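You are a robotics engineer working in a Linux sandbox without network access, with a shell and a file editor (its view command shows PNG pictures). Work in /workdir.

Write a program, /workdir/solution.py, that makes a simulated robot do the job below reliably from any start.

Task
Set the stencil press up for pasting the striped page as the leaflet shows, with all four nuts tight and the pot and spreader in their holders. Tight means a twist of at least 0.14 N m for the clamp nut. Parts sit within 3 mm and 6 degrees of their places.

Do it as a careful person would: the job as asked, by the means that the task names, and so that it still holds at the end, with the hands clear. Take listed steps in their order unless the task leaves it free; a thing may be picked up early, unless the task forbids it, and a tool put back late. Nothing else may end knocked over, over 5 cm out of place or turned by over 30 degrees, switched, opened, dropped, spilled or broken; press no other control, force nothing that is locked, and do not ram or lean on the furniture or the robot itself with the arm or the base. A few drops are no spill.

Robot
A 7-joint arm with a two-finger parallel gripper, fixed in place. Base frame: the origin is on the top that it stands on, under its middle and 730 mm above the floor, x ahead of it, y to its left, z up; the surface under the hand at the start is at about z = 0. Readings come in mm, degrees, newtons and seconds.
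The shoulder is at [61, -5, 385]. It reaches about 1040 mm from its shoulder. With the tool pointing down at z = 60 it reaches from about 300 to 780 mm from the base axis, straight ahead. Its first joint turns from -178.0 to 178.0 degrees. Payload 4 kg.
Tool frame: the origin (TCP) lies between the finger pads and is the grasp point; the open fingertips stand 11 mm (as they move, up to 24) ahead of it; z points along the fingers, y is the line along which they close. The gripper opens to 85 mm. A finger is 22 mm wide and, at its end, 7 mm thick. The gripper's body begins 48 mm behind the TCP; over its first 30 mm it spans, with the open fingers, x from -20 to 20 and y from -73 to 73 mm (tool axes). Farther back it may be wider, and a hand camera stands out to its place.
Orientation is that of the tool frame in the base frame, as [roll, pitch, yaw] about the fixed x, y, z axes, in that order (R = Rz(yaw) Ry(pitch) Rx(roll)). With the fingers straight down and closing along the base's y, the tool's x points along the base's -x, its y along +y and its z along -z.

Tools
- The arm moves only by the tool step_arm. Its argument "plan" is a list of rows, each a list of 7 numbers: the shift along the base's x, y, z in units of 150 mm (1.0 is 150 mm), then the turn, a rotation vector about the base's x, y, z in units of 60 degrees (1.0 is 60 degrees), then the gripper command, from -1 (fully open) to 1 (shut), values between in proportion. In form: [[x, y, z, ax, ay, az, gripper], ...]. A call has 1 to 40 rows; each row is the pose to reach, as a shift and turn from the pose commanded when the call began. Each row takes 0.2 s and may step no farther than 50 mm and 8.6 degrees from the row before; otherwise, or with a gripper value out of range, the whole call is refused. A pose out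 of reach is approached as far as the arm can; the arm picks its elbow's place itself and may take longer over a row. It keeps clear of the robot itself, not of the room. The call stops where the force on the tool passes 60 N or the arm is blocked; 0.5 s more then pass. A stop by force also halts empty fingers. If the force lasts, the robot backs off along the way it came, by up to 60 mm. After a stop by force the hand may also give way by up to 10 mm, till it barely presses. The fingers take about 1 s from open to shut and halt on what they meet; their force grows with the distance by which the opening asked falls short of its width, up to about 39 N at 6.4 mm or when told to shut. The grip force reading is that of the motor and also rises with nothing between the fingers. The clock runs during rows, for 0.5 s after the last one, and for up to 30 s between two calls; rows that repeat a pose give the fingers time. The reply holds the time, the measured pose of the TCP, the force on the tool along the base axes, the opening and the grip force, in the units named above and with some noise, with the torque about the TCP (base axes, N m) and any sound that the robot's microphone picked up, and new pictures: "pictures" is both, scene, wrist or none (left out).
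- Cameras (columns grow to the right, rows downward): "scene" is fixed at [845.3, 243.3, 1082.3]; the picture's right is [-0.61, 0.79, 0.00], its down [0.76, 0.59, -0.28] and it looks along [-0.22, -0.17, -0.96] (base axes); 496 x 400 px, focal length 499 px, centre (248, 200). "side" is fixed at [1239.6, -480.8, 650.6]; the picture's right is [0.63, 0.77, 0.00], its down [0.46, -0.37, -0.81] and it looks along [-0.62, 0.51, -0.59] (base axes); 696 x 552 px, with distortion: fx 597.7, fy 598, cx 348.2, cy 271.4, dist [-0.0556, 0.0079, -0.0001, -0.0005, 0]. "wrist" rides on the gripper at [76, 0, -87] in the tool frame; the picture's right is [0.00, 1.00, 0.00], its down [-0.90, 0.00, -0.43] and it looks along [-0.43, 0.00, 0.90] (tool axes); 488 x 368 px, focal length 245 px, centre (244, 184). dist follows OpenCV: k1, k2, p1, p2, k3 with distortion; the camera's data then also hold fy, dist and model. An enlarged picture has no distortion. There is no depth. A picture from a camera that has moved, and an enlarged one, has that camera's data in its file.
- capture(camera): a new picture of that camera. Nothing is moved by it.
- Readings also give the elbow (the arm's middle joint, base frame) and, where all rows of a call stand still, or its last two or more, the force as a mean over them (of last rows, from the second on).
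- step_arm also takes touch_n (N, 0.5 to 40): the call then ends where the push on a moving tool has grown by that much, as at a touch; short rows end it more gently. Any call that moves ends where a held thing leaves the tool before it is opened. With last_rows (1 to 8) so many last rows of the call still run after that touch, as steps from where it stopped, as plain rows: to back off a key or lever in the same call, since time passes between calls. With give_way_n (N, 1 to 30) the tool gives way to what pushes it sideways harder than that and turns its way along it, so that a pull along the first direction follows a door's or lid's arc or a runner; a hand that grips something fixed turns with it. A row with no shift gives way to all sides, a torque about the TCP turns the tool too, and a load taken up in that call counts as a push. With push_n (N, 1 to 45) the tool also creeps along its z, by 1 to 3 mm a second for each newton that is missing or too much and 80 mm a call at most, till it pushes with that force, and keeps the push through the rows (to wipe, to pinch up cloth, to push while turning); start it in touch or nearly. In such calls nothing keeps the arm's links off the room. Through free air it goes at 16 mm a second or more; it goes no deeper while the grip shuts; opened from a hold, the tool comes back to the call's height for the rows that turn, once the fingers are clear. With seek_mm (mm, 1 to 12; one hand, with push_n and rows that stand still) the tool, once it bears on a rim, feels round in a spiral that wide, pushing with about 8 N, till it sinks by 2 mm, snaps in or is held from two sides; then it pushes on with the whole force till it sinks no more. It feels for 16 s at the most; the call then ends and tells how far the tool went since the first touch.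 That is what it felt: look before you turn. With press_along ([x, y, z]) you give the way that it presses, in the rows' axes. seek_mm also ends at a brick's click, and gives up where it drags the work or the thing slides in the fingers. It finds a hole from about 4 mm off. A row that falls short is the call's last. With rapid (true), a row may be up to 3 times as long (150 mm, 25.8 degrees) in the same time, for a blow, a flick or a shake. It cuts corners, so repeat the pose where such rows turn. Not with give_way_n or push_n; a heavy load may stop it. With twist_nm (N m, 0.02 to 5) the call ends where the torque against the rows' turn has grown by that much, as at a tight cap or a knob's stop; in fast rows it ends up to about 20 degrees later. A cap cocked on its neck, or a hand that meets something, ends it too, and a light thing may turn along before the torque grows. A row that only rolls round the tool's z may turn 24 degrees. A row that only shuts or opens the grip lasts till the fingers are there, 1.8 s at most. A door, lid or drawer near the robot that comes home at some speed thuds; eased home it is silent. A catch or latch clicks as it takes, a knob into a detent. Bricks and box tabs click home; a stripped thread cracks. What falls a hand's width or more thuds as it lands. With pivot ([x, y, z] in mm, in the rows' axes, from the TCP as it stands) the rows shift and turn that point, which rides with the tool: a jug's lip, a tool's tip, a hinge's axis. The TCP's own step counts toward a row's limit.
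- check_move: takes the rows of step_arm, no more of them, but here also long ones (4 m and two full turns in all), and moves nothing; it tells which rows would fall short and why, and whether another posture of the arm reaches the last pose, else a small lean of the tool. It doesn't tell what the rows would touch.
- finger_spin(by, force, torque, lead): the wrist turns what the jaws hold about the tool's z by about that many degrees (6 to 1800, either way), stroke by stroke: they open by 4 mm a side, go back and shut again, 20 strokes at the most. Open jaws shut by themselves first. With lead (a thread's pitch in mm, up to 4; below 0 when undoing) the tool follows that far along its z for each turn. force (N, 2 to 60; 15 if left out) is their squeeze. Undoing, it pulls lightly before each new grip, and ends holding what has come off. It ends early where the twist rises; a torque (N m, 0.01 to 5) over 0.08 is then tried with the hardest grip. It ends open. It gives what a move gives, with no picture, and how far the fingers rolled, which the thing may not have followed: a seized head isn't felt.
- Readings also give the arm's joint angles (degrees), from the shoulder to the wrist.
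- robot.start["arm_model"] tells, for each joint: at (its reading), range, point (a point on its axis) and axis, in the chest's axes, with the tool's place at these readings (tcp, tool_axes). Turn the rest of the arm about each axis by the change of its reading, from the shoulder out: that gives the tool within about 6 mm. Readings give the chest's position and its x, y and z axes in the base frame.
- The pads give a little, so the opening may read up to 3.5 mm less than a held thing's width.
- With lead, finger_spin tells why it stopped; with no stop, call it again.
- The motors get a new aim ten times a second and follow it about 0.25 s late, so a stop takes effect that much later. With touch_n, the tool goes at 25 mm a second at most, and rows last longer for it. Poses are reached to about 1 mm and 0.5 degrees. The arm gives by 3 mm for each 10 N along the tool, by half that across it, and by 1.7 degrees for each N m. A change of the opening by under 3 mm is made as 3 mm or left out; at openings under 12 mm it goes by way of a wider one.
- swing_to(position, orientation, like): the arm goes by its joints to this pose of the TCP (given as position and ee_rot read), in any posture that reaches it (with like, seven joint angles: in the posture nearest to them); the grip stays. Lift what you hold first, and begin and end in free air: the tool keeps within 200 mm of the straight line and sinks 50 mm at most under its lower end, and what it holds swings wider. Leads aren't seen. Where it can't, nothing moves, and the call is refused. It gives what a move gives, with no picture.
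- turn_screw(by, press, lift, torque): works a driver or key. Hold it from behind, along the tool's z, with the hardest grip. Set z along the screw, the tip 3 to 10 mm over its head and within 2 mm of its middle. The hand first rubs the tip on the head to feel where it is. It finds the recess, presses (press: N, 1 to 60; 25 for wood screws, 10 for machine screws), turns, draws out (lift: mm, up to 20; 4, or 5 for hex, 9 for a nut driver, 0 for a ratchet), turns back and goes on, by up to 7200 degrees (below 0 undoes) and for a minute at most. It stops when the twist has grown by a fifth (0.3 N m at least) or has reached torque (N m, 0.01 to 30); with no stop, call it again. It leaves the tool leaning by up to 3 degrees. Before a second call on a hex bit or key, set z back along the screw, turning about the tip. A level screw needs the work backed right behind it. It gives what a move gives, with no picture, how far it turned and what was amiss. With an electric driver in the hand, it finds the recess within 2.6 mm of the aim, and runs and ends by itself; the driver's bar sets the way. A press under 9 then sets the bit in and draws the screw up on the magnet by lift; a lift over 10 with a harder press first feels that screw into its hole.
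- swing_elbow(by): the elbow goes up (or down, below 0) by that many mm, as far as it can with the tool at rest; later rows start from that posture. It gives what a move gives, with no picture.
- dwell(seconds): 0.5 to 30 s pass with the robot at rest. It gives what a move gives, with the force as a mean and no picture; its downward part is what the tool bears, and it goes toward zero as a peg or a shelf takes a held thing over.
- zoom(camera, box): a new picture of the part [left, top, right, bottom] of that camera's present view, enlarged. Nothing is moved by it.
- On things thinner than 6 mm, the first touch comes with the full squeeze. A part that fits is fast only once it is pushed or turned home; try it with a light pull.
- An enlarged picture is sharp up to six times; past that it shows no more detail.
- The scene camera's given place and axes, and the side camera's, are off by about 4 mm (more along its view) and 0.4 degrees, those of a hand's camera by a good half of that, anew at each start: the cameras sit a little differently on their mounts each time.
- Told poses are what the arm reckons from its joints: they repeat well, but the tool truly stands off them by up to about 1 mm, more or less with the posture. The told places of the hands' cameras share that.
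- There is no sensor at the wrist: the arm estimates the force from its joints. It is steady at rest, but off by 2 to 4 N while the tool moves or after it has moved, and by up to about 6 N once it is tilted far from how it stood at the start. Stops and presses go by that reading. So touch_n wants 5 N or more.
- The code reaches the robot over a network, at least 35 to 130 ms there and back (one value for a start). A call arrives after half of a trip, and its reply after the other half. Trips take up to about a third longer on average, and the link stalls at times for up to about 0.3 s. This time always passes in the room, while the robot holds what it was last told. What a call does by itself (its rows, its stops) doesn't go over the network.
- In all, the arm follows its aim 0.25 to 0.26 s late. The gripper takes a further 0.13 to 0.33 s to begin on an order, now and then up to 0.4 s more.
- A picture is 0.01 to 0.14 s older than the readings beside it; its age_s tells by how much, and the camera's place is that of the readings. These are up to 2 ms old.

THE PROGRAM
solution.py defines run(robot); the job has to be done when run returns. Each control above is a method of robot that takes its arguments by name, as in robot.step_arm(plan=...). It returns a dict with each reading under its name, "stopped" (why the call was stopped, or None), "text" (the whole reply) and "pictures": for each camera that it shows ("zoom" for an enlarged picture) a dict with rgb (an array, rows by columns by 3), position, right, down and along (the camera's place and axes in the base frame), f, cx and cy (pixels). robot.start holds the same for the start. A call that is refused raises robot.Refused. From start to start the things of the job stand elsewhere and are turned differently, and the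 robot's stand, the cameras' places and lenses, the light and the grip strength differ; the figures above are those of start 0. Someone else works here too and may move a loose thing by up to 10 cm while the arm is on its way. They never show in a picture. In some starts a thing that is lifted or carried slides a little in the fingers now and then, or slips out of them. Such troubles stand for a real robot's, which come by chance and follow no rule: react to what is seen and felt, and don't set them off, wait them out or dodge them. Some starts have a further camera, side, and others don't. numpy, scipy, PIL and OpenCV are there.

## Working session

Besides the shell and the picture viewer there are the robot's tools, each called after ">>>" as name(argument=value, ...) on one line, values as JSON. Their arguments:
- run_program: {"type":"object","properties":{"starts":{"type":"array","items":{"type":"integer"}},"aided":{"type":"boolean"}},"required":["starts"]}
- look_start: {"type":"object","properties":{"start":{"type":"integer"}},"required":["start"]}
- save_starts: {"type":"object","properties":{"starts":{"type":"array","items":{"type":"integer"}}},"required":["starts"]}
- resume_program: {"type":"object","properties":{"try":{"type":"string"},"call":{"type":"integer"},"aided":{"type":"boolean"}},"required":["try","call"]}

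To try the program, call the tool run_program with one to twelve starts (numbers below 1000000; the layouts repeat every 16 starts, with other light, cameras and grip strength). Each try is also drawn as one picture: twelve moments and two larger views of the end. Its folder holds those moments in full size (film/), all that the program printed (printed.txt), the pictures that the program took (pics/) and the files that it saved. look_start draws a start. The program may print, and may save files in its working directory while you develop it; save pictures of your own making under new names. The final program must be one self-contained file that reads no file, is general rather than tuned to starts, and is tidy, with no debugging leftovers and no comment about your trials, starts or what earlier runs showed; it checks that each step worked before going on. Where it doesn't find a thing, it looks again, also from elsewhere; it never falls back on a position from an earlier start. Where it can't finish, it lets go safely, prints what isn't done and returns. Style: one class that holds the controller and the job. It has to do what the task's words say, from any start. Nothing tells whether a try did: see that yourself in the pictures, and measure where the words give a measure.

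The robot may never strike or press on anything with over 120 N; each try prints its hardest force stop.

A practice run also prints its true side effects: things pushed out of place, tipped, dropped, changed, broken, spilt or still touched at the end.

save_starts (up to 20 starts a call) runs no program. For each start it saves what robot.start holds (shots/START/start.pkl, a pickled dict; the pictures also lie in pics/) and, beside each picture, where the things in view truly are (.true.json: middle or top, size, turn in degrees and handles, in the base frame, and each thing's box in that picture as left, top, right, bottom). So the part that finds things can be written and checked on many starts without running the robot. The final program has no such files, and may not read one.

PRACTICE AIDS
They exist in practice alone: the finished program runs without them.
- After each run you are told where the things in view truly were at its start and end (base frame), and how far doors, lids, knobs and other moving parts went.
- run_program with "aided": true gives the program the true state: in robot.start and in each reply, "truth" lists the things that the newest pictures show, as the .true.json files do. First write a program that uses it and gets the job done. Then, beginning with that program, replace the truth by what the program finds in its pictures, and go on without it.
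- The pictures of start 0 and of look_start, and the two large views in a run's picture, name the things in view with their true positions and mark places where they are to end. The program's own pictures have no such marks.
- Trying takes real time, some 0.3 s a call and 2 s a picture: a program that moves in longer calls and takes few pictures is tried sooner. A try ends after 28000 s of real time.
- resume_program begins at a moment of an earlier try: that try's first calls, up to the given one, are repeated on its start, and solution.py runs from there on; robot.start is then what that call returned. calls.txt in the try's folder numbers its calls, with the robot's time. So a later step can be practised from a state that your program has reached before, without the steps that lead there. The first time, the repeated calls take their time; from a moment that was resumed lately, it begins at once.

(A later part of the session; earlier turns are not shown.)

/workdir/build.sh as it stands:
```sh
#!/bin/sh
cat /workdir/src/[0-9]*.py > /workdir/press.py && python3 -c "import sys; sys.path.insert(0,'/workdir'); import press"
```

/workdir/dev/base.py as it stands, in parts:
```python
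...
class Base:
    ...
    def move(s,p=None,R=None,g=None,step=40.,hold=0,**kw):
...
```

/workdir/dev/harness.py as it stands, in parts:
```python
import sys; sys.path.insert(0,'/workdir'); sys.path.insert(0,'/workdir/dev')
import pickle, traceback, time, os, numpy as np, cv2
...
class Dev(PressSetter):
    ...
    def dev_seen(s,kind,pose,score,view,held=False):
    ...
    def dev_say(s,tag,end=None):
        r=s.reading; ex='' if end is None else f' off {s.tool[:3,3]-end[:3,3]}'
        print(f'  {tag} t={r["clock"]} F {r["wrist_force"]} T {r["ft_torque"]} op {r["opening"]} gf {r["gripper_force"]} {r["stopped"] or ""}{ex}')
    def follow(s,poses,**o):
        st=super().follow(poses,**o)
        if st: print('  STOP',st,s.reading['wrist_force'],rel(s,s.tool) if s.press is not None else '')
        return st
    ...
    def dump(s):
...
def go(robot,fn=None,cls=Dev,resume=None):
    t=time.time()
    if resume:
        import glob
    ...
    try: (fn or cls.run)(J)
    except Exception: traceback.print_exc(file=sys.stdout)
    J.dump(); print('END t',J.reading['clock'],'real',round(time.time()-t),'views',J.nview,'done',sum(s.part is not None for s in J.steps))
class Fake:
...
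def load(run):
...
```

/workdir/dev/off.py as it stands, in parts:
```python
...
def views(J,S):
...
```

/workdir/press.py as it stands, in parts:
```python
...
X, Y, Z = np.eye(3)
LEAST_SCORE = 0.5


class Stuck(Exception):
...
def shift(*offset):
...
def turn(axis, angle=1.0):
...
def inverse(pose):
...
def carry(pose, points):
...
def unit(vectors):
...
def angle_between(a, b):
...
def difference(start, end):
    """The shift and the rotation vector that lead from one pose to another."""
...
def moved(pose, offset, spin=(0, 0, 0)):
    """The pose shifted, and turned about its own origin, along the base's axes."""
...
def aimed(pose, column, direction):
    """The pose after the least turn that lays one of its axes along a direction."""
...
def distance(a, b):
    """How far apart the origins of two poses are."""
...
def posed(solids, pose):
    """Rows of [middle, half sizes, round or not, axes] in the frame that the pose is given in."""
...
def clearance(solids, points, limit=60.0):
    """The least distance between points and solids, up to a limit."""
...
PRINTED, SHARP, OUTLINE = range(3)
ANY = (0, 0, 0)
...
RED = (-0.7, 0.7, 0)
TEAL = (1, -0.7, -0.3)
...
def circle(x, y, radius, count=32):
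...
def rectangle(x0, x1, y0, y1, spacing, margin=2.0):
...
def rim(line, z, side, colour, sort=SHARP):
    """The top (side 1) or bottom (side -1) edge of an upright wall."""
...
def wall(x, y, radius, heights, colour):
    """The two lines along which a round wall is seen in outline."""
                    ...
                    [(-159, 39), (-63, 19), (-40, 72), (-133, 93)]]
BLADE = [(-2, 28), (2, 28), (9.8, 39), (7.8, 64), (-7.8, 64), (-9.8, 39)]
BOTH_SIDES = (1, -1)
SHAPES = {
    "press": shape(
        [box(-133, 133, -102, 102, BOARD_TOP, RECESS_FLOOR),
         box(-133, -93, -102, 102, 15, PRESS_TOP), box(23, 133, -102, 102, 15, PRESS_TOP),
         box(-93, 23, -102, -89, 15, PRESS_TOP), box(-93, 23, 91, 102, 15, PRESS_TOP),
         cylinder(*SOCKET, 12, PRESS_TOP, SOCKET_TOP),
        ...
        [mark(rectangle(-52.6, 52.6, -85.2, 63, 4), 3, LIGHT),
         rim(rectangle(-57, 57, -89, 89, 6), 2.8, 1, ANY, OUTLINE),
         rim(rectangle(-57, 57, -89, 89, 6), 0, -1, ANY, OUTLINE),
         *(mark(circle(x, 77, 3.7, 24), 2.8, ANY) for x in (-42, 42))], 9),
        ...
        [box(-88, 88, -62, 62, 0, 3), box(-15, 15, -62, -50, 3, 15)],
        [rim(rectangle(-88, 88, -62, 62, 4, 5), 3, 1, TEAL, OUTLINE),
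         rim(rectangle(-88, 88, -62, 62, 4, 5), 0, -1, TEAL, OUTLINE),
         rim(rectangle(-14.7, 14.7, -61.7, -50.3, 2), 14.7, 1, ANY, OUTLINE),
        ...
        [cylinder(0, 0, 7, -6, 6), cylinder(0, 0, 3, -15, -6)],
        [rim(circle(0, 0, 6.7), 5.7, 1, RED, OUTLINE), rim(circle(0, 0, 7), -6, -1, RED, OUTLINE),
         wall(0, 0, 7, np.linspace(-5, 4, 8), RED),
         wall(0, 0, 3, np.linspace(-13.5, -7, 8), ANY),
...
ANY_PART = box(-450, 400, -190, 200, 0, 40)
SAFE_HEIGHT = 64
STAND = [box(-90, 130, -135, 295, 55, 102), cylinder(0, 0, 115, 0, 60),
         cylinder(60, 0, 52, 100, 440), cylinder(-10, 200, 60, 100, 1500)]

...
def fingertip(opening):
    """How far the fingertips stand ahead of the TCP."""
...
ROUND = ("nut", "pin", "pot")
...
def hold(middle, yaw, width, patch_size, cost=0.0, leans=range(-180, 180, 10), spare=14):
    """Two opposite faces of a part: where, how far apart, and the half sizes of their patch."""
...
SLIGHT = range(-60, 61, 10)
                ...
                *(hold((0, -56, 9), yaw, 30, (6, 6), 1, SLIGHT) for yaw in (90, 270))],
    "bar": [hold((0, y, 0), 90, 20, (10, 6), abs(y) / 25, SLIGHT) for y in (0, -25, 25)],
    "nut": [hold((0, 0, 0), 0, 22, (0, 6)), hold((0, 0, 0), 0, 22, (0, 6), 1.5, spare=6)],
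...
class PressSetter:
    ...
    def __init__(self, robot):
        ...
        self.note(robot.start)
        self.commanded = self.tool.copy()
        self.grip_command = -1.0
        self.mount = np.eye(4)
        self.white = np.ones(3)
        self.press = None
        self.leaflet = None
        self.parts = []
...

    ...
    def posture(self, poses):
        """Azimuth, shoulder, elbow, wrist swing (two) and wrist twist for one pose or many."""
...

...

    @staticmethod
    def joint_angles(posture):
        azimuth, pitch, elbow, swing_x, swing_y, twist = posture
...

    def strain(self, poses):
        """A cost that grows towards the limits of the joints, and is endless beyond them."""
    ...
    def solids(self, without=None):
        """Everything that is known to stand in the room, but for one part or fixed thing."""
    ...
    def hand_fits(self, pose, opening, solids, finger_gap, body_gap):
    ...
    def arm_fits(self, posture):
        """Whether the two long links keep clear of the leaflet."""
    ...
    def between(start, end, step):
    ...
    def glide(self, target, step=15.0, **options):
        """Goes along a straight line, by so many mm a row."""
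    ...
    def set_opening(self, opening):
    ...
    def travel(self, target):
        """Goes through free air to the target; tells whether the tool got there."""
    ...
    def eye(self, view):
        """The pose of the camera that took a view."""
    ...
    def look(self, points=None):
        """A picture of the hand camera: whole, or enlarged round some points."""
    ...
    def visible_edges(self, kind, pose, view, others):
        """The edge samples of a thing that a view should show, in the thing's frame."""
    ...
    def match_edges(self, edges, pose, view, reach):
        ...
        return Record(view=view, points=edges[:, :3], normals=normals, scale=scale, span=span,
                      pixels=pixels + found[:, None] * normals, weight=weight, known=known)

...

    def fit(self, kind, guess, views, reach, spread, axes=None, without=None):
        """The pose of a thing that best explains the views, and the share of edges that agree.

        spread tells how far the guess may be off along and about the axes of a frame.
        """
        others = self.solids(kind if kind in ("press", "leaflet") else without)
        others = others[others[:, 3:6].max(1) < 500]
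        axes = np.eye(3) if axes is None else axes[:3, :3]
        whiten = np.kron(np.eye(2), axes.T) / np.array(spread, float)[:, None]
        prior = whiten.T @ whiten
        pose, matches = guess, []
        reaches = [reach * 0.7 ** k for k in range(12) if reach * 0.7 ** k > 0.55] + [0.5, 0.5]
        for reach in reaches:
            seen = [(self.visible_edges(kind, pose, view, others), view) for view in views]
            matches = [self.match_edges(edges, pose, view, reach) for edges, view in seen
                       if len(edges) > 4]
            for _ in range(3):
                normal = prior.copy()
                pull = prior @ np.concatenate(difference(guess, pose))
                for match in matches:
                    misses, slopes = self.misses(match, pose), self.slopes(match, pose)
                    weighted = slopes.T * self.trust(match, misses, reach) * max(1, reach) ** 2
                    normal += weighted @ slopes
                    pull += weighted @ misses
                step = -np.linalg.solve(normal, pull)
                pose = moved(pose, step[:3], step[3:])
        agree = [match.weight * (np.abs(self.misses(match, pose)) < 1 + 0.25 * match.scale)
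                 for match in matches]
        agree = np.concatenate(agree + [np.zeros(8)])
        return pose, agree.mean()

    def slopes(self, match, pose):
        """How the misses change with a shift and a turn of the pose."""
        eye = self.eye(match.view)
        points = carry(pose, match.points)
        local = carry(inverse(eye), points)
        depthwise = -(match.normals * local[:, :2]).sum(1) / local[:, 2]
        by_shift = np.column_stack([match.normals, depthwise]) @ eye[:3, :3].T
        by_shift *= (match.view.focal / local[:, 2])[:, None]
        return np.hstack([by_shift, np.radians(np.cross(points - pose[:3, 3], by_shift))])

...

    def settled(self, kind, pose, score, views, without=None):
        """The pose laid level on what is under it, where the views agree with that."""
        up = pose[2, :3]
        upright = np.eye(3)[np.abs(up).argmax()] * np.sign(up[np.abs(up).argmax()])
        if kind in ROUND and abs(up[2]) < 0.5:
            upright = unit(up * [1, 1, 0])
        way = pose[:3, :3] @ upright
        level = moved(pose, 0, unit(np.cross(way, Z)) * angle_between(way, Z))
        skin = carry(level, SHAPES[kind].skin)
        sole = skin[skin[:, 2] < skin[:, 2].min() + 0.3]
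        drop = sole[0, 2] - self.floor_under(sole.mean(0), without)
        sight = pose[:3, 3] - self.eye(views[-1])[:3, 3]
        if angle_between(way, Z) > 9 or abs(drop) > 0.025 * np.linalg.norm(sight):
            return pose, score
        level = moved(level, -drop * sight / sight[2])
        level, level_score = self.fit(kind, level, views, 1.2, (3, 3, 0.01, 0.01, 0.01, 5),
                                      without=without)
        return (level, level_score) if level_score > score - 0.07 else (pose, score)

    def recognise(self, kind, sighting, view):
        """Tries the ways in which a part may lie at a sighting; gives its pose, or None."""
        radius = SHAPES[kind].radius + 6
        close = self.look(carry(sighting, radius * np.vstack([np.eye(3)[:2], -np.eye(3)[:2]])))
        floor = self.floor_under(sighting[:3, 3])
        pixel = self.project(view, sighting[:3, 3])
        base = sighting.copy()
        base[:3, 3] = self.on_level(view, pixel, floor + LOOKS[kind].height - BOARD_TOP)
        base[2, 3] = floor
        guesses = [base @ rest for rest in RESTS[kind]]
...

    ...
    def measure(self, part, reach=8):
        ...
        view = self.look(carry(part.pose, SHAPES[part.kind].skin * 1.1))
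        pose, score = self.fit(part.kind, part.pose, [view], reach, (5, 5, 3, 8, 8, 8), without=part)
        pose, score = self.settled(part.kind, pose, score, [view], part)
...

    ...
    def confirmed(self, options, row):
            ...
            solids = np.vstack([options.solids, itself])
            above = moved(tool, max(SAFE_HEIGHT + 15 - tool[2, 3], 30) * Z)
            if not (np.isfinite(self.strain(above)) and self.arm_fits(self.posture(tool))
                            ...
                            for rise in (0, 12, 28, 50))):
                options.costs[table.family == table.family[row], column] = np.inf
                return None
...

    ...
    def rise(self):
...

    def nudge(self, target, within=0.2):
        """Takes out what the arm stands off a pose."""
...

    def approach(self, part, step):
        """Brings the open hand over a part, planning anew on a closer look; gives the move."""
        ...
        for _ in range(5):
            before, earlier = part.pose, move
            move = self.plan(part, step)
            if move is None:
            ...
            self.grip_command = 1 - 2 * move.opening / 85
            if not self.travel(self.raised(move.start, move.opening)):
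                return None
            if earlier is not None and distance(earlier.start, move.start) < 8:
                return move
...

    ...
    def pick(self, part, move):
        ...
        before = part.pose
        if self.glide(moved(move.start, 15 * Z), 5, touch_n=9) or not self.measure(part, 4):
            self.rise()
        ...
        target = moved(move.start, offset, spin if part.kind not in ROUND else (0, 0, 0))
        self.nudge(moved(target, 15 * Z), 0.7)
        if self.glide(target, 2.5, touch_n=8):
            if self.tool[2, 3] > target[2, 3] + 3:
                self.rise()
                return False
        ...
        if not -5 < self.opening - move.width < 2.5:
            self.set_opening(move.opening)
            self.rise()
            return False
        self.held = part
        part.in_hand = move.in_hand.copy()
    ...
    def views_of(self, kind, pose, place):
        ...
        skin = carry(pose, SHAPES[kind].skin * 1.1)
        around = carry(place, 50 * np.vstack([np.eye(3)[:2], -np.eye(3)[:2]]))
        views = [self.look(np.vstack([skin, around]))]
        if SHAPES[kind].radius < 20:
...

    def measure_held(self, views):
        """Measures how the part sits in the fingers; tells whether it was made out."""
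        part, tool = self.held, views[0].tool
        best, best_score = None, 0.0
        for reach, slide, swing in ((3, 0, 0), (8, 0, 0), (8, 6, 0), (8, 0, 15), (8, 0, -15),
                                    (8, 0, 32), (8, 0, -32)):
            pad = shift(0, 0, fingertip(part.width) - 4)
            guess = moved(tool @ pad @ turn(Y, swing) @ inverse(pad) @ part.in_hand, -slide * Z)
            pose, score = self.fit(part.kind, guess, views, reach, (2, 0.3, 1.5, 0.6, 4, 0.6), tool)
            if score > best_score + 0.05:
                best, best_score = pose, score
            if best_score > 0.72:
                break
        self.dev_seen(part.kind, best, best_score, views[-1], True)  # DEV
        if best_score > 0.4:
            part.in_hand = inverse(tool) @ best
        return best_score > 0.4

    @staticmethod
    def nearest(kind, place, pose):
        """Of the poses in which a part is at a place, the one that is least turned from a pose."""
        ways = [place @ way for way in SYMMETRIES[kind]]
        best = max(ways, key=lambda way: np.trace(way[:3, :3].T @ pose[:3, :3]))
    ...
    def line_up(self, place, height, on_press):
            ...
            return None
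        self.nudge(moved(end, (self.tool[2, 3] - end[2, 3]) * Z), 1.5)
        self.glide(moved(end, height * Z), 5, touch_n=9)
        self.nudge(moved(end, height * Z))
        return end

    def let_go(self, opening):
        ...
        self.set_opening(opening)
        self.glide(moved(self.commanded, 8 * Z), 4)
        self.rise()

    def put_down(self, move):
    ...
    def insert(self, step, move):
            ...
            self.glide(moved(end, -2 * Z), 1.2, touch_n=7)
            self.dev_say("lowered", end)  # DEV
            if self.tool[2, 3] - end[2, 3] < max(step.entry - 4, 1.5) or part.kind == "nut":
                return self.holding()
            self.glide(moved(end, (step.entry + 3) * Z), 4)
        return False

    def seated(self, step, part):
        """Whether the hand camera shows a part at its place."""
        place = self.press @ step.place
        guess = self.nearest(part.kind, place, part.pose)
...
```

```bash
cd /workdir; python3 - <<'E'
def sub(p,a,b,n=1):
    s=open(p).read(); assert a in s,(p,a); open(p,'w').write(s.replace(a,b) if n==0 else s.replace(a,b,n))
def cut(p,a,b,new):
    s=open(p).read(); i=s.index(a); j=s.index(b,i) if b else len(s); open(p,'w').write(s[:i]+new+s[j:])
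open('/workdir/dev/ed.py','w').write('''def P(p):
    import glob
    return p if p.startswith('/') else glob.glob(f'/workdir/src/{p}*.py')[0]
def sub(p,a,b,n=1):
    p=P(p); s=open(p).read(); assert a in s,(p,a); open(p,'w').write(s.replace(a,b) if n==0 else s.replace(a,b,n))
def cut(p,a,b,new):
    p=P(p); s=open(p).read(); i=s.index(a); j=s.index(b,i) if b else len(s); open(p,'w').write(s[:i]+new+s[j:])
''')
import sys; sys.path.insert(0,'/workdir/dev')
from ed import *
cut('30','    def fit(self','    def slopes(','''    def fit(self, kind, guess, views, reach, spread, axes=None, without=None):
        """The pose of a thing that best explains the views, and the share of edges that agree.

        spread tells how far the guess may be off along and about the axes of a frame. Outlines
        may seem a little swollen or shrunk, so that is fitted too rather than taken for depth.
        """
        others = self.solids(kind if kind in ("press", "leaflet") else without)
        others = others[others[:, 3:6].max(1) < 500]
        if self.held is not None and self.held is not without:
            others = np.vstack([others, posed(SHAPES[self.held.kind].solids,
                                              self.tool @ self.held.in_hand)])
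        whiten = np.eye(7) / SWELL
        whiten[:6, :6] = np.kron(np.eye(2), np.eye(3) if axes is None else axes[:3, :3].T)
        whiten[:6] /= np.array(spread, float)[:, None]
        prior = whiten.T @ whiten
        pose, swell, matches = guess, 0.0, []
        reaches = [reach * 0.7 ** k for k in range(12) if reach * 0.7 ** k > 0.55] + [0.5, 0.5]
        for reach in reaches:
            seen = [(self.visible_edges(kind, pose, view, others), view) for view in views]
            matches = [self.match_edges(edges, pose, view, reach) for edges, view in seen
                       if len(edges) > 4]
            for _ in range(3):
                normal = prior.copy()
                pull = prior @ np.hstack([*difference(guess, pose), swell])
                for match in matches:
                    misses = self.misses(match, pose) + swell * match.swells
                    slopes = np.column_stack([self.slopes(match, pose), match.swells])
                    weights = self.trust(match, misses, reach) * max(1, reach) ** 2
                    weighted = slopes.T * weights * min(1, 50 / len(weights))
                    normal += weighted @ slopes
                    pull += weighted @ misses
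                step = -np.linalg.solve(normal, pull)
                pose, swell = moved(pose, step[:3], step[3:6]), swell + step[6]
        agree = [match.weight * (np.abs(self.misses(match, pose) + swell * match.swells)
                                 < 1 + 0.25 * match.scale) for match in matches]
        self.swell = swell  # DEV
        return pose, np.concatenate(agree + [np.zeros(8)]).mean()

''')
sub('30',"weight=weight, known=known)","weight=weight, known=known,\n                      swells=scale * (edges[:, 18] != PRINTED))")
sub('10',"LEAST_SCORE = 0.5\n","LEAST_SCORE = 0.5\nSWELL = 0.15\n")
sub('/workdir/dev/harness.py','''    t=time.time()
    if resume:''','''    t=time.time(); out=sys.stdout; sys.stdout=open('log.txt','w',buffering=1)
    if resume:''')
sub('/workdir/dev/harness.py',"    except Exception: traceback.print_exc(file=sys.stdout)\n    J.dump(); print(","    except Exception as e: traceback.print_exc(file=sys.stdout); print('EXC',repr(e),file=out)\n    J.dump(); sys.stdout=out; print(")
sub('/workdir/dev/harness.py',"print('  STOP',st,","print('  STOP',st[:48],")
sub('/workdir/dev/harness.py','{r["stopped"] or ""}{ex}','{(r["stopped"] or "")[:40]}{ex}')
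E
./build.sh; cat > tmp/t3.py <<'E'
import sys; sys.path.insert(0,'/workdir/dev')
from harness import *
J,L,view=load('009')
P.SWELL=1
for n,kind,pose,score,held in L['log']:
    if kind=='press' or pose is None or score<.6 or held: continue
    v=view(n); J.parts=[Record(kind=k,pose=p) for k,p,h in v.parts if distance(p,pose)>15]
    if abs(pose[2,2])<.97 and kind!='spreader': continue
    fl=J.floor_under(pose[:3,3]); z={'page':0,'stencil':0,'bar':6,'nut':6,'pin':15,'pot':22,'spreader':13}[kind]
    if fl>9 and kind!='spreader': continue
    g=aimed(pose,2,Z*np.sign(pose[2,2])) if kind!='spreader' else aimed(pose,2,unit(pose[:3,2]*[1,1,0]))
    g[2,3]=8+z
    p,s=J.fit(kind,g,[v],3,(3,3,.01,.01,.01,5)); sw=J.swell
    p2,s2=J.fit(kind,p,[v],2,(3,3,3,8,8,8))
    print(n,kind,f'dist {np.linalg.norm(J.eye(v)[:3,3]-p[:3,3]):.0f} level {s:.2f} swell {sw:.2f} | free {s2:.2f} swell {J.swell:.2f}',*difference(p,p2))
E
python3 tmp/t3.py
```

```text
7 stencil dist 415 level 0.94 swell -0.13 | free 0.94 swell -0.14 [-0.03 -0.04  0.03] [-0.03 -0.35 -0.04]
9 pin dist 427 level 0.84 swell -0.09 | free 0.85 swell -0.15 [-0.02 -0.    0.01] [-0.32 -2.05 -0.5 ]
10 pot dist 391 level 0.86 swell -0.03 | free 0.92 swell 0.03 [-0.07  0.12 -0.44] [ 0.84  0.45 -2.74]
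11 spreader dist 388 level 0.84 swell 0.10 | free 0.82 swell 0.07 [-0.23 -0.24 -0.65] [ 1.63 -3.47 -0.01]
14 page dist 405 level 0.93 swell -0.35 | free 0.95 swell -0.31 [ 0.01  0.   -0.35] [-0.08 -0.22 -0.01]
15 bar dist 416 level 0.95 swell -0.05 | free 0.94 swell 0.07 [-0.05  0.09 -0.65] [-0.67 -0.66 -0.  ]
19 nut dist 421 level 0.75 swell -0.00 | free 0.72 swell 0.11 [ 0.12  0.04 -0.42] [ 0.13 -2.98  0.13]
20 nut dist 424 level 0.75 swell 0.03 | free 0.71 swell 0.12 [ 0.04  0.11 -0.34] [ 2.69 -0.59  1.07]
21 nut dist 404 level 0.73 swell 0.06 | free 0.71 swell 0.21 [ 0.15 -0.17 -0.63] [-2.85 -1.84  0.77]
22 nut dist 440 level 0.54 swell 0.20 | free 0.67 swell 0.10 [ 0.22 -1.56 -0.68] [-2.37 -0.27  0.08]
24 pin dist 360 level 0.87 swell -0.18 | free 0.87 swell -0.16 [-0.1   0.09 -0.27] [0.46 0.2  0.47]
25 page dist 153 level 0.93 swell -0.47 | free 0.93 swell -0.39 [-0.2   0.22 -0.06] [-0.31 -0.24  0.  ]
26 page dist 117 level 0.94 swell -0.45 | free 0.94 swell -0.32 [-0.2   0.23 -0.21] [-0.18 -0.11  0.01]
30 pin dist 166 level 0.86 swell -0.14 | free 0.85 swell -0.06 [ 0.1  -0.04  0.08] [1.75 3.54 3.59]
31 pin dist 141 level 0.87 swell -0.17 | free 0.85 swell -0.07 [-0.9   0.47 -1.21] [0.41 0.75 0.57]
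72 pin dist 172 level 0.83 swell -0.08 | free 0.83 swell -0.11 [-0.19 -0.06 -0.35] [ 0.36 -1.05  0.78]
73 pin dist 144 level 0.80 swell -0.11 | free 0.77 swell -0.08 [0.01 0.03 0.01] [-0.48  1.04 -4.2 ]
80 stencil dist 212 level 0.92 swell -0.37 | free 0.91 swell -0.38 [-0.07 -0.18 -0.3 ] [-0.01 -0.61 -0.21]
81 stencil dist 159 level 0.92 swell -0.19 | free 0.95 swell -0.01 [-0.28  0.15 -0.27] [-0.17 -0.32 -0.08]
85 bar dist 172 level 0.87 swell 0.14 | free 0.88 swell 0.15 [ 0.09  0.06 -0.15] [ 0.22 -0.52  0.  ]
86 bar dist 146 level 0.89 swell 0.04 | free 0.88 swell 0.09 [-0.11 -0.11 -0.35] [ 0.24 -0.11 -0.01]
```

```bash
cd /workdir; python3 - <<'E'
import sys; sys.path.insert(0,'/workdir/dev')
from ed import *
sub('10','''         rim(rectangle(-57, 57, -89, 89, 6), 2.8, 1, ANY, OUTLINE),
         rim(rectangle(-57, 57, -89, 89, 6), 0, -1, ANY, OUTLINE),''','''         rim(rectangle(-56.7, 56.7, -88.7, 88.7, 6), 2.6, 1, ANY, OUTLINE),
         rim(rectangle(-56.7, 56.7, -88.7, 88.7, 6), 0.2, -1, ANY, OUTLINE),''')
sub('10','''        [rim(rectangle(-88, 88, -62, 62, 4, 5), 3, 1, TEAL, OUTLINE),
         rim(rectangle(-88, 88, -62, 62, 4, 5), 0, -1, TEAL, OUTLINE),''','''        [rim(rectangle(-87.8, 87.8, -61.8, 61.8, 4, 5), 2.8, 1, TEAL, OUTLINE),
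         rim(rectangle(-87.8, 87.8, -61.8, 61.8, 4, 5), 0.2, -1, TEAL, OUTLINE),''')
sub('10','''        [rim(circle(0, 0, 6.7), 5.7, 1, RED, OUTLINE), rim(circle(0, 0, 7), -6, -1, RED, OUTLINE),
         wall(0, 0, 7, np.linspace(-5, 4, 8), RED),''','''        [rim(circle(0, 0, 6.65), 5.65, 1, RED, OUTLINE),
         rim(circle(0, 0, 6.8), -5.8, -1, RED, OUTLINE),
         wall(0, 0, 6.92, np.linspace(-5, 4, 8), RED),''')
sub('10',"BLADE = [(-2, 28), (2, 28), (9.8, 39), (7.8, 64), (-7.8, 64), (-9.8, 39)]","BLADE = [(-4, 29), (4, 29), (9.9, 38), (7.8, 64), (-7.8, 64), (-9.9, 38)]")
sub('17','''    "bar": [hold((0, y, 0), 90, 20, (10, 6), abs(y) / 25, SLIGHT) for y in (0, -25, 25)],''','''    "bar": [*(hold((0, y, 0), 90, 20, (10, 6), abs(y) / 25, SLIGHT) for y in (0, -25, 25)),
            hold((0, 0, 0), 90, 20, (10, 6), 1.5, SLIGHT, 5)],''')
cut('50','            above = moved(tool','                options.costs[table','''            backed = tool @ shift(0, 0, -BACK)
            way = [tool, tool @ shift(0, 0, -BACK / 2), *(moved(backed, z * Z) for z in (0, 15, 35))]
            if not (np.isfinite(self.strain(self.raised(backed, opening)))
                    and self.arm_fits(self.posture(tool))
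                    and all(self.hand_fits(pose, opening, solids, 0.8, 7) for pose in way)):
''')
sub('10',"SAFE_HEIGHT = 64\n","SAFE_HEIGHT = 64\nBACK = 15\n")
cut('40','    def settled(','    def recognise(','''    def settled(self, kind, pose, score, views, without=None):
        """The pose laid level on what is under it, if the views agree; else just resting on it."""
        up = pose[2, :3]
        upright = np.eye(3)[np.abs(up).argmax()] * np.sign(up[np.abs(up).argmax()])
        if kind in ROUND and abs(up[2]) < 0.5:
            upright = unit(up * [1, 1, 0])
        way = pose[:3, :3] @ upright
        level = moved(pose, 0, unit(np.cross(way, Z)) * angle_between(way, Z))
        skin = carry(level, SHAPES[kind].skin)
        sole = skin[skin[:, 2] < skin[:, 2].min() + 0.3]
        drop = sole[0, 2] - self.floor_under(sole.mean(0), without)
        sight = pose[:3, 3] - self.eye(views[-1])[:3, 3]
        doubt = 2.5 + 0.015 * np.linalg.norm(sight)
        if angle_between(way, Z) < 14 and abs(drop) < doubt:
            level = moved(level, -drop * sight / sight[2])
            level, level_score = self.fit(kind, level, views, 1.5, (3, 3, 0.01, 0.01, 0.01, 5),
                                          without=without)
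            if level_score > score - 0.1:
                return level, max(score, level_score)
        if SHAPES[kind].radius < 40:
            solids, skin = self.solids(without), carry(pose, SHAPES[kind].skin)
            runs = np.arange(-doubt, doubt, 0.3)
            free = [clearance(solids, skin + run * unit(sight), 1) > -0.2 for run in runs]
            if any(free) and not free[-1]:
                pose = moved(pose, runs[np.flatnonzero(free)[-1]] * unit(sight))
        return pose, score

''')
sub('40',"pose, score = self.fit(part.kind, part.pose, [view], reach, (5, 5, 3, 8, 8, 8), without=part)","pose, score = self.fit(part.kind, part.pose, [view], reach, (5, 5, 2, 6, 6, 8), without=part)")
cut('60','    def nudge(','    def approach(','''    def nudge(self, target, within):
        """Takes out most of what the arm stands off a position; its joints stick a little."""
        for _ in range(3):
            offset = target[:3, 3] - self.tool[:3, 3]
            if np.linalg.norm(offset[:2]) < within and abs(offset[2]) < 1:
                break
            self.glide(moved(self.commanded, 0.7 * offset))
            self.commanded = target.copy()

''')
sub('60',"self.travel(self.raised(move.start, move.opening))","self.travel(self.raised(move.start @ shift(0, 0, -BACK), move.opening))")
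sub('60',"if earlier is not None and distance(earlier.start, move.start) < 8:","if earlier is not None and np.abs(difference(earlier.start, move.start)).max() < 17:")
sub('60',"            before, earlier = part.pose, move\n","            earlier = move\n")
sub('60',"if self.glide(moved(move.start, 15 * Z), 5, touch_n=9) or not self.measure(part, 4):","if self.glide(move.start @ shift(0, 0, -BACK), 5, touch_n=9) or not self.measure(part, 4):")
sub('60',"        self.nudge(moved(target, 15 * Z), 0.7)\n","        self.nudge(target @ shift(0, 0, -BACK), 1.0)\n")
sub('60','''            if self.tool[2, 3] > target[2, 3] + 3:
                self.rise()''','''            if self.tool[2, 3] > target[2, 3] + 3:
                self.withdraw()''')
sub('60','''            self.set_opening(move.opening)
            self.rise()
            return False
        self.held''','''            self.set_opening(move.opening)
            self.withdraw()
            return False
        self.held''')
sub('60','''        self.glide(moved(self.commanded, 8 * Z), 4)
        self.rise()
''','''        self.withdraw()
''')
sub('60','''    def nudge(''','''    def withdraw(self):
        """Draws the open fingers off a part, and lifts the hand."""
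        backed = self.commanded @ shift(0, 0, -BACK)
        self.follow(self.between(self.commanded, backed, 5)
                    + self.between(backed, self.raised(backed, self.opening), 14))

    def nudge(''')
cut('60','    def measure_held(','    @staticmethod\n    def nearest','''    def measure_held(self, views):
        """Measures how the part sits in the fingers; tells whether it was made out."""
        part, tool = self.held, views[0].tool
        expected = tool @ part.in_hand
        pose, score = self.fit(part.kind, expected, views, 3, (0.5, 0.3, 0.5, 0.6, 1.5, 0.6), tool, part)
        offset, spin = difference(expected, pose)
        if score < 0.65 or np.linalg.norm(offset) > 1.5 or np.linalg.norm(spin) > 3:
            score -= 0.05
            pad = shift(0, 0, fingertip(part.width) - 4)
            for slide, swing in ((0, 0), (6, 0), (0, 15), (0, -15), (0, 32), (0, -32)):
                guess = moved(tool @ pad @ turn(Y, swing) @ inverse(pad) @ part.in_hand, -slide * Z)
                found = self.fit(part.kind, guess, views, 8, (1.5, 0.3, 3, 0.6, 6, 0.6), tool, part)
                if found[1] > score:
                    pose, score = found
                if score > 0.75:
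                    break
        self.dev_seen(part.kind, pose, score, views[-1], True)  # DEV
        if score > 0.4:
            part.in_hand = inverse(tool) @ pose
        return score > 0.4

''')
sub('60','''        self.nudge(moved(end, (self.tool[2, 3] - end[2, 3]) * Z), 1.5)
        self.glide(moved(end, height * Z), 5, touch_n=9)
        self.nudge(moved(end, height * Z))
''','''        self.commanded = self.tool.copy()
        level = moved(end, (self.tool[2, 3] - end[2, 3]) * Z)
        if not self.follow(self.between(self.tool, level, 5) + self.between(level, moved(end, height * Z), 5),
                           touch_n=9):
            self.nudge(moved(end, height * Z), 0.5 if height < 12 + 0 * on_press else 0.8)
''')
sub('60','''            self.dev_say("lowered", end)  # DEV
            if self.tool[2, 3] - end[2, 3] < max(step.entry - 4, 1.5) or part.kind == "nut":
''','''            self.dev_say("lowered", end)  # DEV
            for _ in range(2):
                if part.kind == "pin" and self.tool[2, 3] - end[2, 3] > 2.5:
                    self.follow([self.commanded] * 2, push_n=8, seek_mm=2.5, press_along=[0, 0, -1])
                    print(self.reading["text"][:700])  # DEV
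                    self.commanded = self.tool.copy()
                    self.dev_say("sought", end)  # DEV
            if self.tool[2, 3] - end[2, 3] < 2.5 or part.kind == "nut":
''')
sub('60',"        views = [self.look(np.vstack([skin, around]))]","        views = [self.look(np.vstack([skin, around]))]")
sub('60',"around = carry(place, 50 *","around = carry(place, 70 *")
E
./build.sh; cat > solution.py <<'E'
import sys; sys.path.insert(0,'/workdir/dev')
from harness import *
def run(robot): go(robot)
E
```

```text
(no output)
```

>>> run_program(starts=[4])

```text
start 4: the program ran to its end; ended at 500 s after 238 calls; force stops 0; side effects: none; picture: runs/011_start4/film.png
truly, at the start (base frame, mm): mounted striped page middle [735.0, -135.0, 15.0], turned 135.0 degrees; framed leaf stencil middle [272.0, 117.0, 16.0], turned 135.0 degrees; red register pin middle [609.0, -327.0, 11.0], turned 12.0 degrees; clamp bar middle [640.0, -230.0, 14.0], turned -135.0 degrees; red register pin middle [481.0, -198.0, 11.0], turned 167.0 degrees; clamp bar middle [601.0, -268.0, 14.0], turned -135.0 degrees; sealed paste pot middle [442.0, 327.0, 27.0], turned 72.0 degrees; pink paste spreader middle [358.0, 178.0, 21.0], turned -135.0 degrees; clamp nut middle [779.0, -319.0, 14.0], turned 76.0 degrees; clamp nut middle [760.0, -261.0, 14.0], turned -150.0 degrees; clamp nut middle [672.0, -319.0, 14.0], turned 127.0 degrees; clamp nut middle [499.0, -165.0, 14.0], turned 127.0 degrees; stencil press middle [541.0, 4.0, 28.0], turned 135.0 degrees; pink project board middle [527.0, -10.0, 10.0], turned 135.0 degrees; press leaflet middle [344.0, -272.0, 133.0], turned 133.0 degrees
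truly, at the end (base frame, mm): mounted striped page middle [565.0, -21.0, 26.0], turned 135.0 degrees; framed leaf stencil middle [579.0, -9.0, 30.0], turned 135.0 degrees; red register pin middle [480.0, -47.0, 23.0], turned 30.0 degrees; clamp bar middle [633.0, -63.0, 31.0], turned -45.0 degrees; red register pin middle [540.0, -106.0, 23.0], turned -157.0 degrees; clamp bar middle [526.0, 46.0, 31.0], turned -45.0 degrees; sealed paste pot middle [442.0, 327.0, 27.0], turned 72.0 degrees; pink paste spreader middle [358.0, 178.0, 21.0], turned -135.0 degrees; clamp nut middle [779.0, -319.0, 14.0], turned 76.0 degrees; clamp nut middle [573.0, 50.0, 30.0], turned 129.0 degrees; clamp nut middle [672.0, -319.0, 14.0], turned 127.0 degrees; clamp nut middle [602.0, -92.0, 43.0], turned 120.0 degrees; stencil press middle [541.0, 4.0, 28.0], turned 135.0 degrees; pink project board middle [527.0, -10.0, 10.0], turned 135.0 degrees; press leaflet middle [344.0, -272.0, 133.0], turned 133.0 degrees
EXC Stuck('the nut could not be placed')
END t 499.3 real 682 views 91 done 7
```

```bash
cd /workdir; sed -n '/== page/,$p' runs/011_start4/log.txt | grep -v "^MOVE\|checkpoint\|gripped" | cut -c1-170 | head -150
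```

```text
== page [-35.   1.] t=42.6
  [31] page 0.94 [-234.45  -38.8     8.01] z[ 0. -0.  1.] yaw 0.0
  [32] page 0.94 [-234.8   -38.83    8.01] z[ 0. -0.  1.] yaw 0.1
  [33] press 0.86 d [0.3  0.02 0.04] [ 0.   -0.   -0.02]
  [33] page 0.88 [-34.52   1.48  63.51] z[ 0.01 -0.    1.  ] yaw -0.1 inhand d [ 0.02  0.1  -0.15] [0.03 0.25 0.03]
  [34] press 0.85 d [ 0.16  0.04 -0.01] [-0.   -0.01 -0.05]
  [34] page 0.90 [-35.65   1.3   26.49] z[ 0. -0.  1.] yaw -0.1 inhand d [-0.02  0.04 -0.25] [ 0.06 -0.04  0.03]
  lined up t=61.0 F [-0.8, 1.2, -0.8] T [-0.33, -0.09, 0.04] op 13.9 gf 19.6  off [-0.12  0.43  4.1 ]
  lowered t=62.8 F [-2.8, 1.8, 4.6] T [-0.29, -0.07, 0.02] op 13.9 gf 19.8  off [ 0.58 -0.27  0.3 ]
  [35] press 0.93 d [ 0.18 -0.18 -0.35] [0.05 0.03 0.04]
  [35] page 0.92 [-34.87   0.48  18.68] z[0. 0. 1.] yaw 0.4
seated True [0.26 0.17 0.01] [ 0.1  -0.1   0.31] 0.919431279620853
== pin [-77.  78.] t=66.1
  [36] pin 0.87 [-100.24  185.16   15.02] z[ 0. -0.  1.] yaw 4.1
  [37] pin 0.82 [-100.24  185.26   15.02] z[ 0. -0.  1.] yaw 0.3
  [38] press 0.86 d [ 0.38 -0.04 -0.19] [-0.03 -0.03 -0.03]
  [39] pin 0.83 [-77.03  77.24  78.44] z[-0.04  0.01  1.  ] yaw 165.4 inhand d [ 0.24 -0.01  0.15] [-0.03 -2.17 -0.02]
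  [40] press 0.87 d [ 0.19 -0.16 -0.16] [-0.02 -0.02 -0.  ]
  [41] pin 0.79 [-76.57  77.56  41.06] z[-0.01  0.    1.  ] yaw 165.3 inhand d [-0.09 -0.01 -0.03] [-0.05 -0.49 -0.  ]
  lined up t=87.6 F [0.6, -0.1, -2.9] T [0.02, 0.05, 0.01] op 13.6 gf 19.5  off [ 0.26  0.28 10.84]
  STOP stopped in row 11: the force on the tool changed [0.7, 1.1, 1.4] [-75.48  77.69  48.74] z[-0.04  0.01 -1.  ] yaw 165.1
  lowered t=90.3 F [0.7, 1.1, 1.4] T [-0.11, -0.06, -0.02] op 13.6 gf 19.9 stopped in row 11: the force on the tool off [-0.24  0.08  0.84]
  [42] press 0.88 d [ 0.22 -0.26 -0.1 ] [-0.03 -0.02  0.03]
  [43] pin 0.92 [-76.89  77.82  27.85] z[ 0.01 -0.    1.  ] yaw 165.3
seated True [-0.03 -0.13  0.01] [-0.41 -0.17  0.11] 0.9230769230769231
== pin [ 7. 78.] t=93.4
  [44] pin 0.86 [-282.2   185.84   15.02] z[ 0. -0.  1.] yaw -3.0
  [45] pin 0.86 [-282.38  186.16   15.02] z[ 0. -0.  1.] yaw -8.3
  [46] press 0.93 d [-0.43  0.13 -0.03] [-0.03  0.02 -0.03]
  [47] pin 0.74 [ 6.71 78.72 78.91] z[-0. -0.  1.] yaw -90.0 inhand d [-0.02 -0.06  0.13] [-0.03 -0.57 -0.01]
  [48] press 0.88 d [-0.16  0.22 -0.07] [-0.05 -0.01 -0.  ]
  [49] pin 0.87 [ 6.02 77.88 40.87] z[ 0.   -0.04  1.  ] yaw -90.0 inhand d [ 0.03 -0.04 -0.08] [-0.21 -2.24 -0.01]
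  lined up t=118.2 F [1.1, 0.5, -1.7] T [-0.11, 0.03, -0.03] op 13.6 gf 20.0  off [-0.85  0.66 10.2 ]
  STOP stopped in row 11: the force on the tool changed [-0.8, 0.4, 0.8] [ 7.19 79.1  48.14] z[ 0.01 -0.05 -1.  ] yaw -90.1
  lowered t=120.9 F [-0.8, 0.4, 0.8] T [-0.16, -0.07, -0.01] op 13.6 gf 19.5 stopped in row 11: the force on the tool off [-0.35  0.26  0.2 ]
  [50] press 0.93 d [ 0.06  0.17 -0.15] [-0.04 -0.02 -0.01]
  [51] pin 0.90 [ 7.41 78.35 27.81] z[-0.    0.01  1.  ] yaw -89.9
seated True [-0.36  0.13  0.01] [ 0.47 -0.1   0.11] 0.9038461538461539
== stencil [-35. -18.] t=123.8
  [52] stencil 0.93 [270.21 110.51   8.01] z[ 0. -0.  1.] yaw -0.0
  [53] stencil 0.94 [270.01 110.33   8.01] z[ 0. -0.  1.] yaw -0.1
  [54] press 0.92 d [ 0.05  0.1  -0.09] [-0.    0.02 -0.  ]
  [54] stencil 0.93 [-35.55 -17.85  63.73] z[0. 0. 1.] yaw -0.1 inhand d [-0.21 -0.27  0.18] [ 0.14 -0.08  0.37]
  [55] press 0.84 d [0.08 0.17 0.05] [-0.02  0.02 -0.06]
  [55] stencil 0.93 [-34.87 -18.31  50.98] z[0. 0. 1.] yaw -0.2 inhand d [-0.06 -0.09  0.1 ] [0.04 0.06 0.1 ]
  lined up t=141.9 F [-1.5, 0.9, -0.7] T [-0.26, -0.31, 0.16] op 29.9 gf 19.5  off [ 0.24  0.27 26.17]
  lowered t=147.3 F [-1.4, 1.9, 1.7] T [-0.46, -0.13, 0.2] op 29.9 gf 19.5  off [ 0.04  0.37 -0.23]
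  [56] press 0.88 d [-0.08  0.53 -0.15] [ 0.01  0.   -0.02]
  [56] stencil 0.90 [-35.19 -17.85  21.82] z[-0. -0.  1.] yaw 0.2
seated True [ 0.35  0.2  -0.03] [-0.04  0.17  0.2 ] 0.9020979020979021
== bar [-111.  -18.] t=150.6
  [57] bar 0.91 [-234.75   95.13   13.76] z[ 0. -0.  1.] yaw 90.1
  [58] bar 0.91 [-234.73   95.17   13.76] z[ 0. -0.  1.] yaw 90.1
  [59] press 0.80 d [-0.36  0.48 -0.07] [-0.02  0.01  0.06]
  [59] bar 0.88 [-110.81  -17.87   69.05] z[-0.  0.  1.] yaw 180.0 inhand d [-0.15 -0.09  0.01] [-0.    0.37  0.01]
  [60] press 0.77 d [-0.05  0.26  0.04] [-0.01  0.01 -0.03]
  [60] bar 0.87 [-111.57  -18.39   57.08] z[-0.  0.  1.] yaw -179.7 inhand d [-0.09 -0.09  0.03] [-0.01 -0.04  0.13]
  lined up t=169.5 F [1.4, -0.4, -2.3] T [0.19, 0.21, 0.08] op 20.0 gf 19.1  off [-0.08 -0.41 23.75]
  lowered t=174.4 F [0.7, 1.6, -0.3] T [-0.2, 0.08, 0.05] op 20.0 gf 19.2  off [ 0.22 -0.41 -0.65]
  [61] press 0.89 d [ 0.05  0.28 -0.14] [-0.01 -0.03  0.02]
  [61] bar 0.91 [-111.74  -18.23   30.8 ] z[0. 0. 1.] yaw -180.0
seated True [ 0.89 -0.21 -0.  ] [ 0.1  -0.19 -0.01] 0.9087647841662488
== bar [ 41. -18.] t=177.1
  [62] bar 0.93 [-234.69  150.24   13.77] z[ 0. -0.  1.] yaw 90.0
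  [63] bar 0.92 [-234.68  150.28   13.77] z[ 0. -0.  1.] yaw 90.0
  [64] press 0.89 d [-0.13  0.3  -0.15] [-0.    0.   -0.03]
  [64] bar 0.88 [ 40.71 -17.47  69.51] z[0. 0. 1.] yaw 179.9 inhand d [0.07 0.07 0.08] [0.02 0.42 0.02]
  [65] press 0.89 d [ 0.06  0.47 -0.08] [ 0.01  0.01 -0.07]
  [65] bar 0.88 [ 40.16 -17.67  57.48] z[0. 0. 1.] yaw 179.8 inhand d [-0.02  0.    0.02] [-0.02 -0.07 -0.03]
  lined up t=195.6 F [0.9, 0.6, -2.4] T [-0.07, 0.13, 0.06] op 20.0 gf 19.5  off [ 0.36  0.65 23.15]
  lowered t=200.6 F [-0.6, 1.3, 2.5] T [0.08, -0.09, 0.02] op 20.0 gf 19.7  off [ 0.46  0.65 -0.55]
  [66] press 0.89 d [ 0.01  0.29 -0.2 ] [ 0.01  0.04 -0.05]
  [66] bar 0.90 [ 40.75 -18.73  30.79] z[-0.  0.  1.] yaw -179.9
seated True [0.88 0.51 0.03] [ 0.18 -0.09  0.15] 0.9041215197854144
== nut [-111.   24.] t=203.5
  [67] nut 0.72 [-88.51 149.09  13.77] z[ 0. -0.  1.] yaw -3.8
  [68] nut 0.71 [-88.93 149.04  13.77] z[ 0. -0.  1.] yaw -4.0
  [69] press 0.89 d [ 0.29  0.28 -0.22] [ 0.02 -0.02  0.05]
  [70] nut 0.70 [-110.55   23.69   74.56] z[0.01 0.   1.  ] yaw -179.8 inhand d [ 0.06 -0.02  0.06] [ 0.23  0.62 -0.01]
  [71] press 0.87 d [ 0.26  0.18 -0.1 ] [ 0.01 -0.    0.04]
  [72] nut 0.71 [-110.6    23.83   57.23] z[-0.  0.  1.] yaw -179.8 inhand d [-0.01 -0.06  0.05] [ 0.18  0.1  -0.  ]
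  lined up t=229.2 F [1.0, -0.6, -1.6] T [0.01, 0.28, 0.03] op 22.0 gf 20.3  off [-0.44  0.04 11.46]
  STOP stopped in row 7: the force on the tool changed  [-2.2, 0.1, -1.8] [-110.74   23.98   69.04] z[ 0.01  0.01 -1.  ] yaw -180.0
  lowered t=231.1 F [-2.2, 0.1, -1.8] T [0.04, -0.38, -0.19] op 21.5 gf 19.8 stopped in row 7: the force on the tool  off [-0.24  0.14  5.56]
clock: 293.0
position: [603.4, -91.5, 67.2]
ee_rot: [179.9, -0.7, 155.1]
wrist_force: [-1.2, 0.7, 0.3]
mean force: [-1.22, 0.56, 0.34]
ft_torque: [-0.13, -0.22, -0.02]
opening: 33.6
gripper_force: 0.0
joint angles: [14.1, 63.9, 45.0, 84.3, -51.5, 54.6, -158.7]
elbow: [429.9, 85.0, 566.1]
chest position: [0.2, -0.1, 384.8]
chest axes: [[1.0, 0.0, 0.0], [0.0, 1.0, 0.0], [0.0, 0.0, 1.0]]
fingers rolled: 880.0
strokes: 6
  spun t=293.0 F [-1.2, 0.7, 0.3] T [-0.13, -0.22, -0.02] op 33.6 gf 0.0 
clock: 364.2
position: [602.7, -91.4, 65.6]
ee_rot: [179.5, -1.0, 154.7]
wrist_force: [-1.2, 0.4, -1.3]
mean force: [-1.24, 0.42, -1.46]
ft_torque: [0.04, -0.06, -0.06]
opening: 31.6
gripper_force: 0.0
joint angles: [13.7, 64.0, 44.8, 84.3, -51.9, 54.9, -158.6]
elbow: [430.9, 83.0, 565.2]
chest position: [0.2, -0.1, 384.8]
chest axes: [[1.0, 0.0, 0.0], [0.0, 1.0, 0.0], [0.0, 0.0, 1.0]]
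fingers rolled: 900.0
strokes: 6
  spun t=364.2 F [-1.2, 0.4, -1.3] T [0.04, -0.06, -0.06] op 31.6 gf 0.0 
clock: 412.3
position: [603.2, -91.3, 65.1]
ee_rot: [179.9, 1.5, -41.1]
wrist_force: [-0.9, 1.0, -1.2]
mean force: [-1.0, 1.04, -1.16]
ft_torque: [-0.15, -0.06, -0.06]
opening: 31.9
gripper_force: 0.1
joint angles: [-6.0, 57.1, 7.3, 82.5, -10.1, 42.4, -23.5]
elbow: [411.0, -42.2, 612.9]
chest position: [0.2, -0.1, 384.8]
chest axes: [[1.0, 0.0, 0.0], [0.0, 1.0, 0.0], [0.0, 0.0, 1.0]]
fingers rolled: 373.0
strokes: 5
stopped: the twist at the wrist rose to the torque asked for
  spun t=412.3 F [-0.9, 1.0, -1.2] T [-0.15, -0.06, -0.06] op 31.9 gf 0.1 the twist at the wrist rose to the torqu
  [73] press 0.87 d [-0.08  0.09 -0.27] [-0.   -0.04 -0.  ]
  [74] nut 0.75 [-111.14   24.07   42.66] z[0.01 0.01 1.  ] yaw -176.0
seated True [ 0.04 -0.01  0.01] [-0.01 -0.65  0.19] 0.7544151997760324
== nut [ 41. -60.] t=415.2
  [75] nut 0.73 [-341.96   31.99   13.76] z[ 0. -0.  1.] yaw 2.7
  [76] nut 0.72 [-341.89   32.13   13.76] z[ 0. -0.  1.] yaw -0.3
  [78] nut 0.57 [223.64 -79.08  66.39] z[-0.04 -0.    1.  ] yaw -179.8 inhand d [-2.9  -0.15  2.41] [ 0.   -2.4  -0.01]
  put down t=441.1 F [-1.0, 1.3, -0.1] T [-0.46, 0.1, 0.11] op 21.2 gf 20.0 
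  [79] nut 0.76 [217.58 -80.15  14.  ] z[ 0. -0.  1.] yaw -179.7
  [80] nut 0.75 [217.92 -80.15  14.  ] z[ 0. -0.  1.] yaw -178.7
  [81] nut 0.71 [217.76 -79.89  14.  ] z[ 0. -0.  1.] yaw -179.3
  [82] press 0.85 d [0.34 0.4  0.04] [-0.02  0.02 -0.15]
  [83] nut 0.80 [ 42.4  -58.5   68.91] z[-0.08 -0.04  1.  ] yaw -150.0 inhand d [-2.39  0.07  5.05] [ 0.09 -4.95  0.02]
  [84] press 0.79 d [0.05 0.17 0.03] [-0.01 -0.   -0.09]
  [85] nut 0.83 [ 40.91 -59.39  57.42] z[0.   0.01 1.  ] yaw -150.0 inhand d [-0.02  0.04  0.12] [0.02 0.2  0.  ]
  lined up t=468.3 F [-1.4, 0.9, -1.1] T [-0.09, -0.19, 0.19] op 20.3 gf 20.1  off [-1.   -0.14 11.36]
  STOP stopped in row 8: the force on the tool changed  [0.1, 1.7, 1.0] [ 40.79 -59.59  76.93] z[-0.07 -0.04 -1.  ] yaw -150.1
  lowered t=470.4 F [0.1, 1.7, 1.0] T [-0.09, 0.26, 0.09] op 20.3 gf 19.6 stopped in row 8: the force on the tool  off [-0.5  -0.24  7.16]
clock: 492.8
position: [555.2, 75.3, 73.6]
```

```bash
cd /workdir; sed -n '/^clock: 492/,$p' runs/011_start4/log.txt | cut -c1-170 | grep -v "^ *File\|\^\^\|~~" | tail -32 | head -30; grep "MOVE nut\|checkpoint" runs/011_start4/log.txt | cut -c1-220 | head -18; python3 dev/harness.py 011 67,68,70,72,74,78,79,83,85,86,87,88 4 488
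```

```text
clock: 492.8
position: [555.2, 75.3, 73.6]
ee_rot: [179.7, -4.7, -15.2]
wrist_force: [-1.4, 2.8, -1.1]
mean force: [-1.43, 2.81, -1.11]
ft_torque: [-0.37, -0.25, 0.01]
opening: 0.0
gripper_force: 15.9
joint angles: [12.6, 50.0, 4.3, 100.3, -2.4, 25.7, -23.1]
elbow: [376.0, 64.9, 655.2]
chest position: [0.2, -0.1, 384.8]
chest axes: [[1.0, 0.0, 0.0], [0.0, 1.0, 0.0], [0.0, 0.0, 1.0]]
fingers rolled: 180.0
strokes: 2
stopped: the grip shut on nothing
  spun t=492.8 F [-1.4, 2.8, -1.1] T [-0.37, -0.25, 0.01] op 0.0 gf 15.9 the grip shut on nothing
  [86] press 0.88 d [ 0.05  0.27 -0.11] [ 0.01  0.03 -0.12]
  [87] nut 0.09 [ 41.23 -61.21  42.85] z[-0. -0.  1.] yaw -150.4
seated False [ 0.79  1.18 -0.  ] [ 0.01  0.06 -0.  ] 0.0935156023203589
  [88] nut 0.15 [ 38.16 -60.5   43.  ] z[ 0. -0.  1.] yaw -150.3
    sight nut 0.69 [-125.31   33.  ]
    sight nut 0.66 [  8.69 -55.  ]
  [90] nut 0.62 [-117.91   27.72   31.09] z[-0.17 -0.02  0.98] yaw -179.9
Traceback (most recent call last):
press.Stuck: the nut could not be placed
  checkpoint call 41
  checkpoint call 59
  checkpoint call 82
  checkpoint call 107
  checkpoint call 125
  checkpoint call 143
  checkpoint call 161
MOVE nut t=203.5 cost 0.6 stage False  from tilt 0 post [-21.  54. 102.  -0.  24. -28.] to tilt 0 post [-10.  56.  84.  -0.  40.  40.] grip [ 0. -0. 21.]
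MOVE nut t=210.4 cost 0.4 stage False  from tilt 0 post [-21.  54. 102.   0.  24. -28.] to tilt 0 post [-10.  56.  84.  -0.  40. -35.] grip [ 0. -0. 21.]
  checkpoint call 187
MOVE nut t=415.2 cost 0.8 stage False  from tilt 13 post [-18.  75.  46.   5.  47. -11.] to tilt 0 post [  9.  52.  96.  -0.  33. -39.] grip [ 0. -0. 21.]
MOVE nut t=419.3 cost 5.9 stage True [220. -80.  14.] z[ 0. -0.  1.] yaw -135.1 from tilt 10 post [-20.  77.  38.   1.  54.  -7.] to tilt 10 post [ 36.  52. 110.  10.  16. -80.] grip [-4. -0. 22.]
MOVE nut t=444.0 cost 0.5 stage False  from tilt 0 post [ 29.  53. 108.   0.  20. -44.] to tilt 0 post [  9.  52.  96.  -0.  33. -39.] grip [ 0. -0. 21.]
MOVE nut t=447.9 cost 0.4 stage False  from tilt 0 post [ 29.  53. 108.   0.  20. -28.] to tilt 0 post [  9.  52.  96.  -0.  33. -24.] grip [ 0. -0. 21.]
    print(f'== {step.kind} {step.place[:2,3]} t={s.reading["clock"]}'); s.checkpoint(); super().do(step)
```

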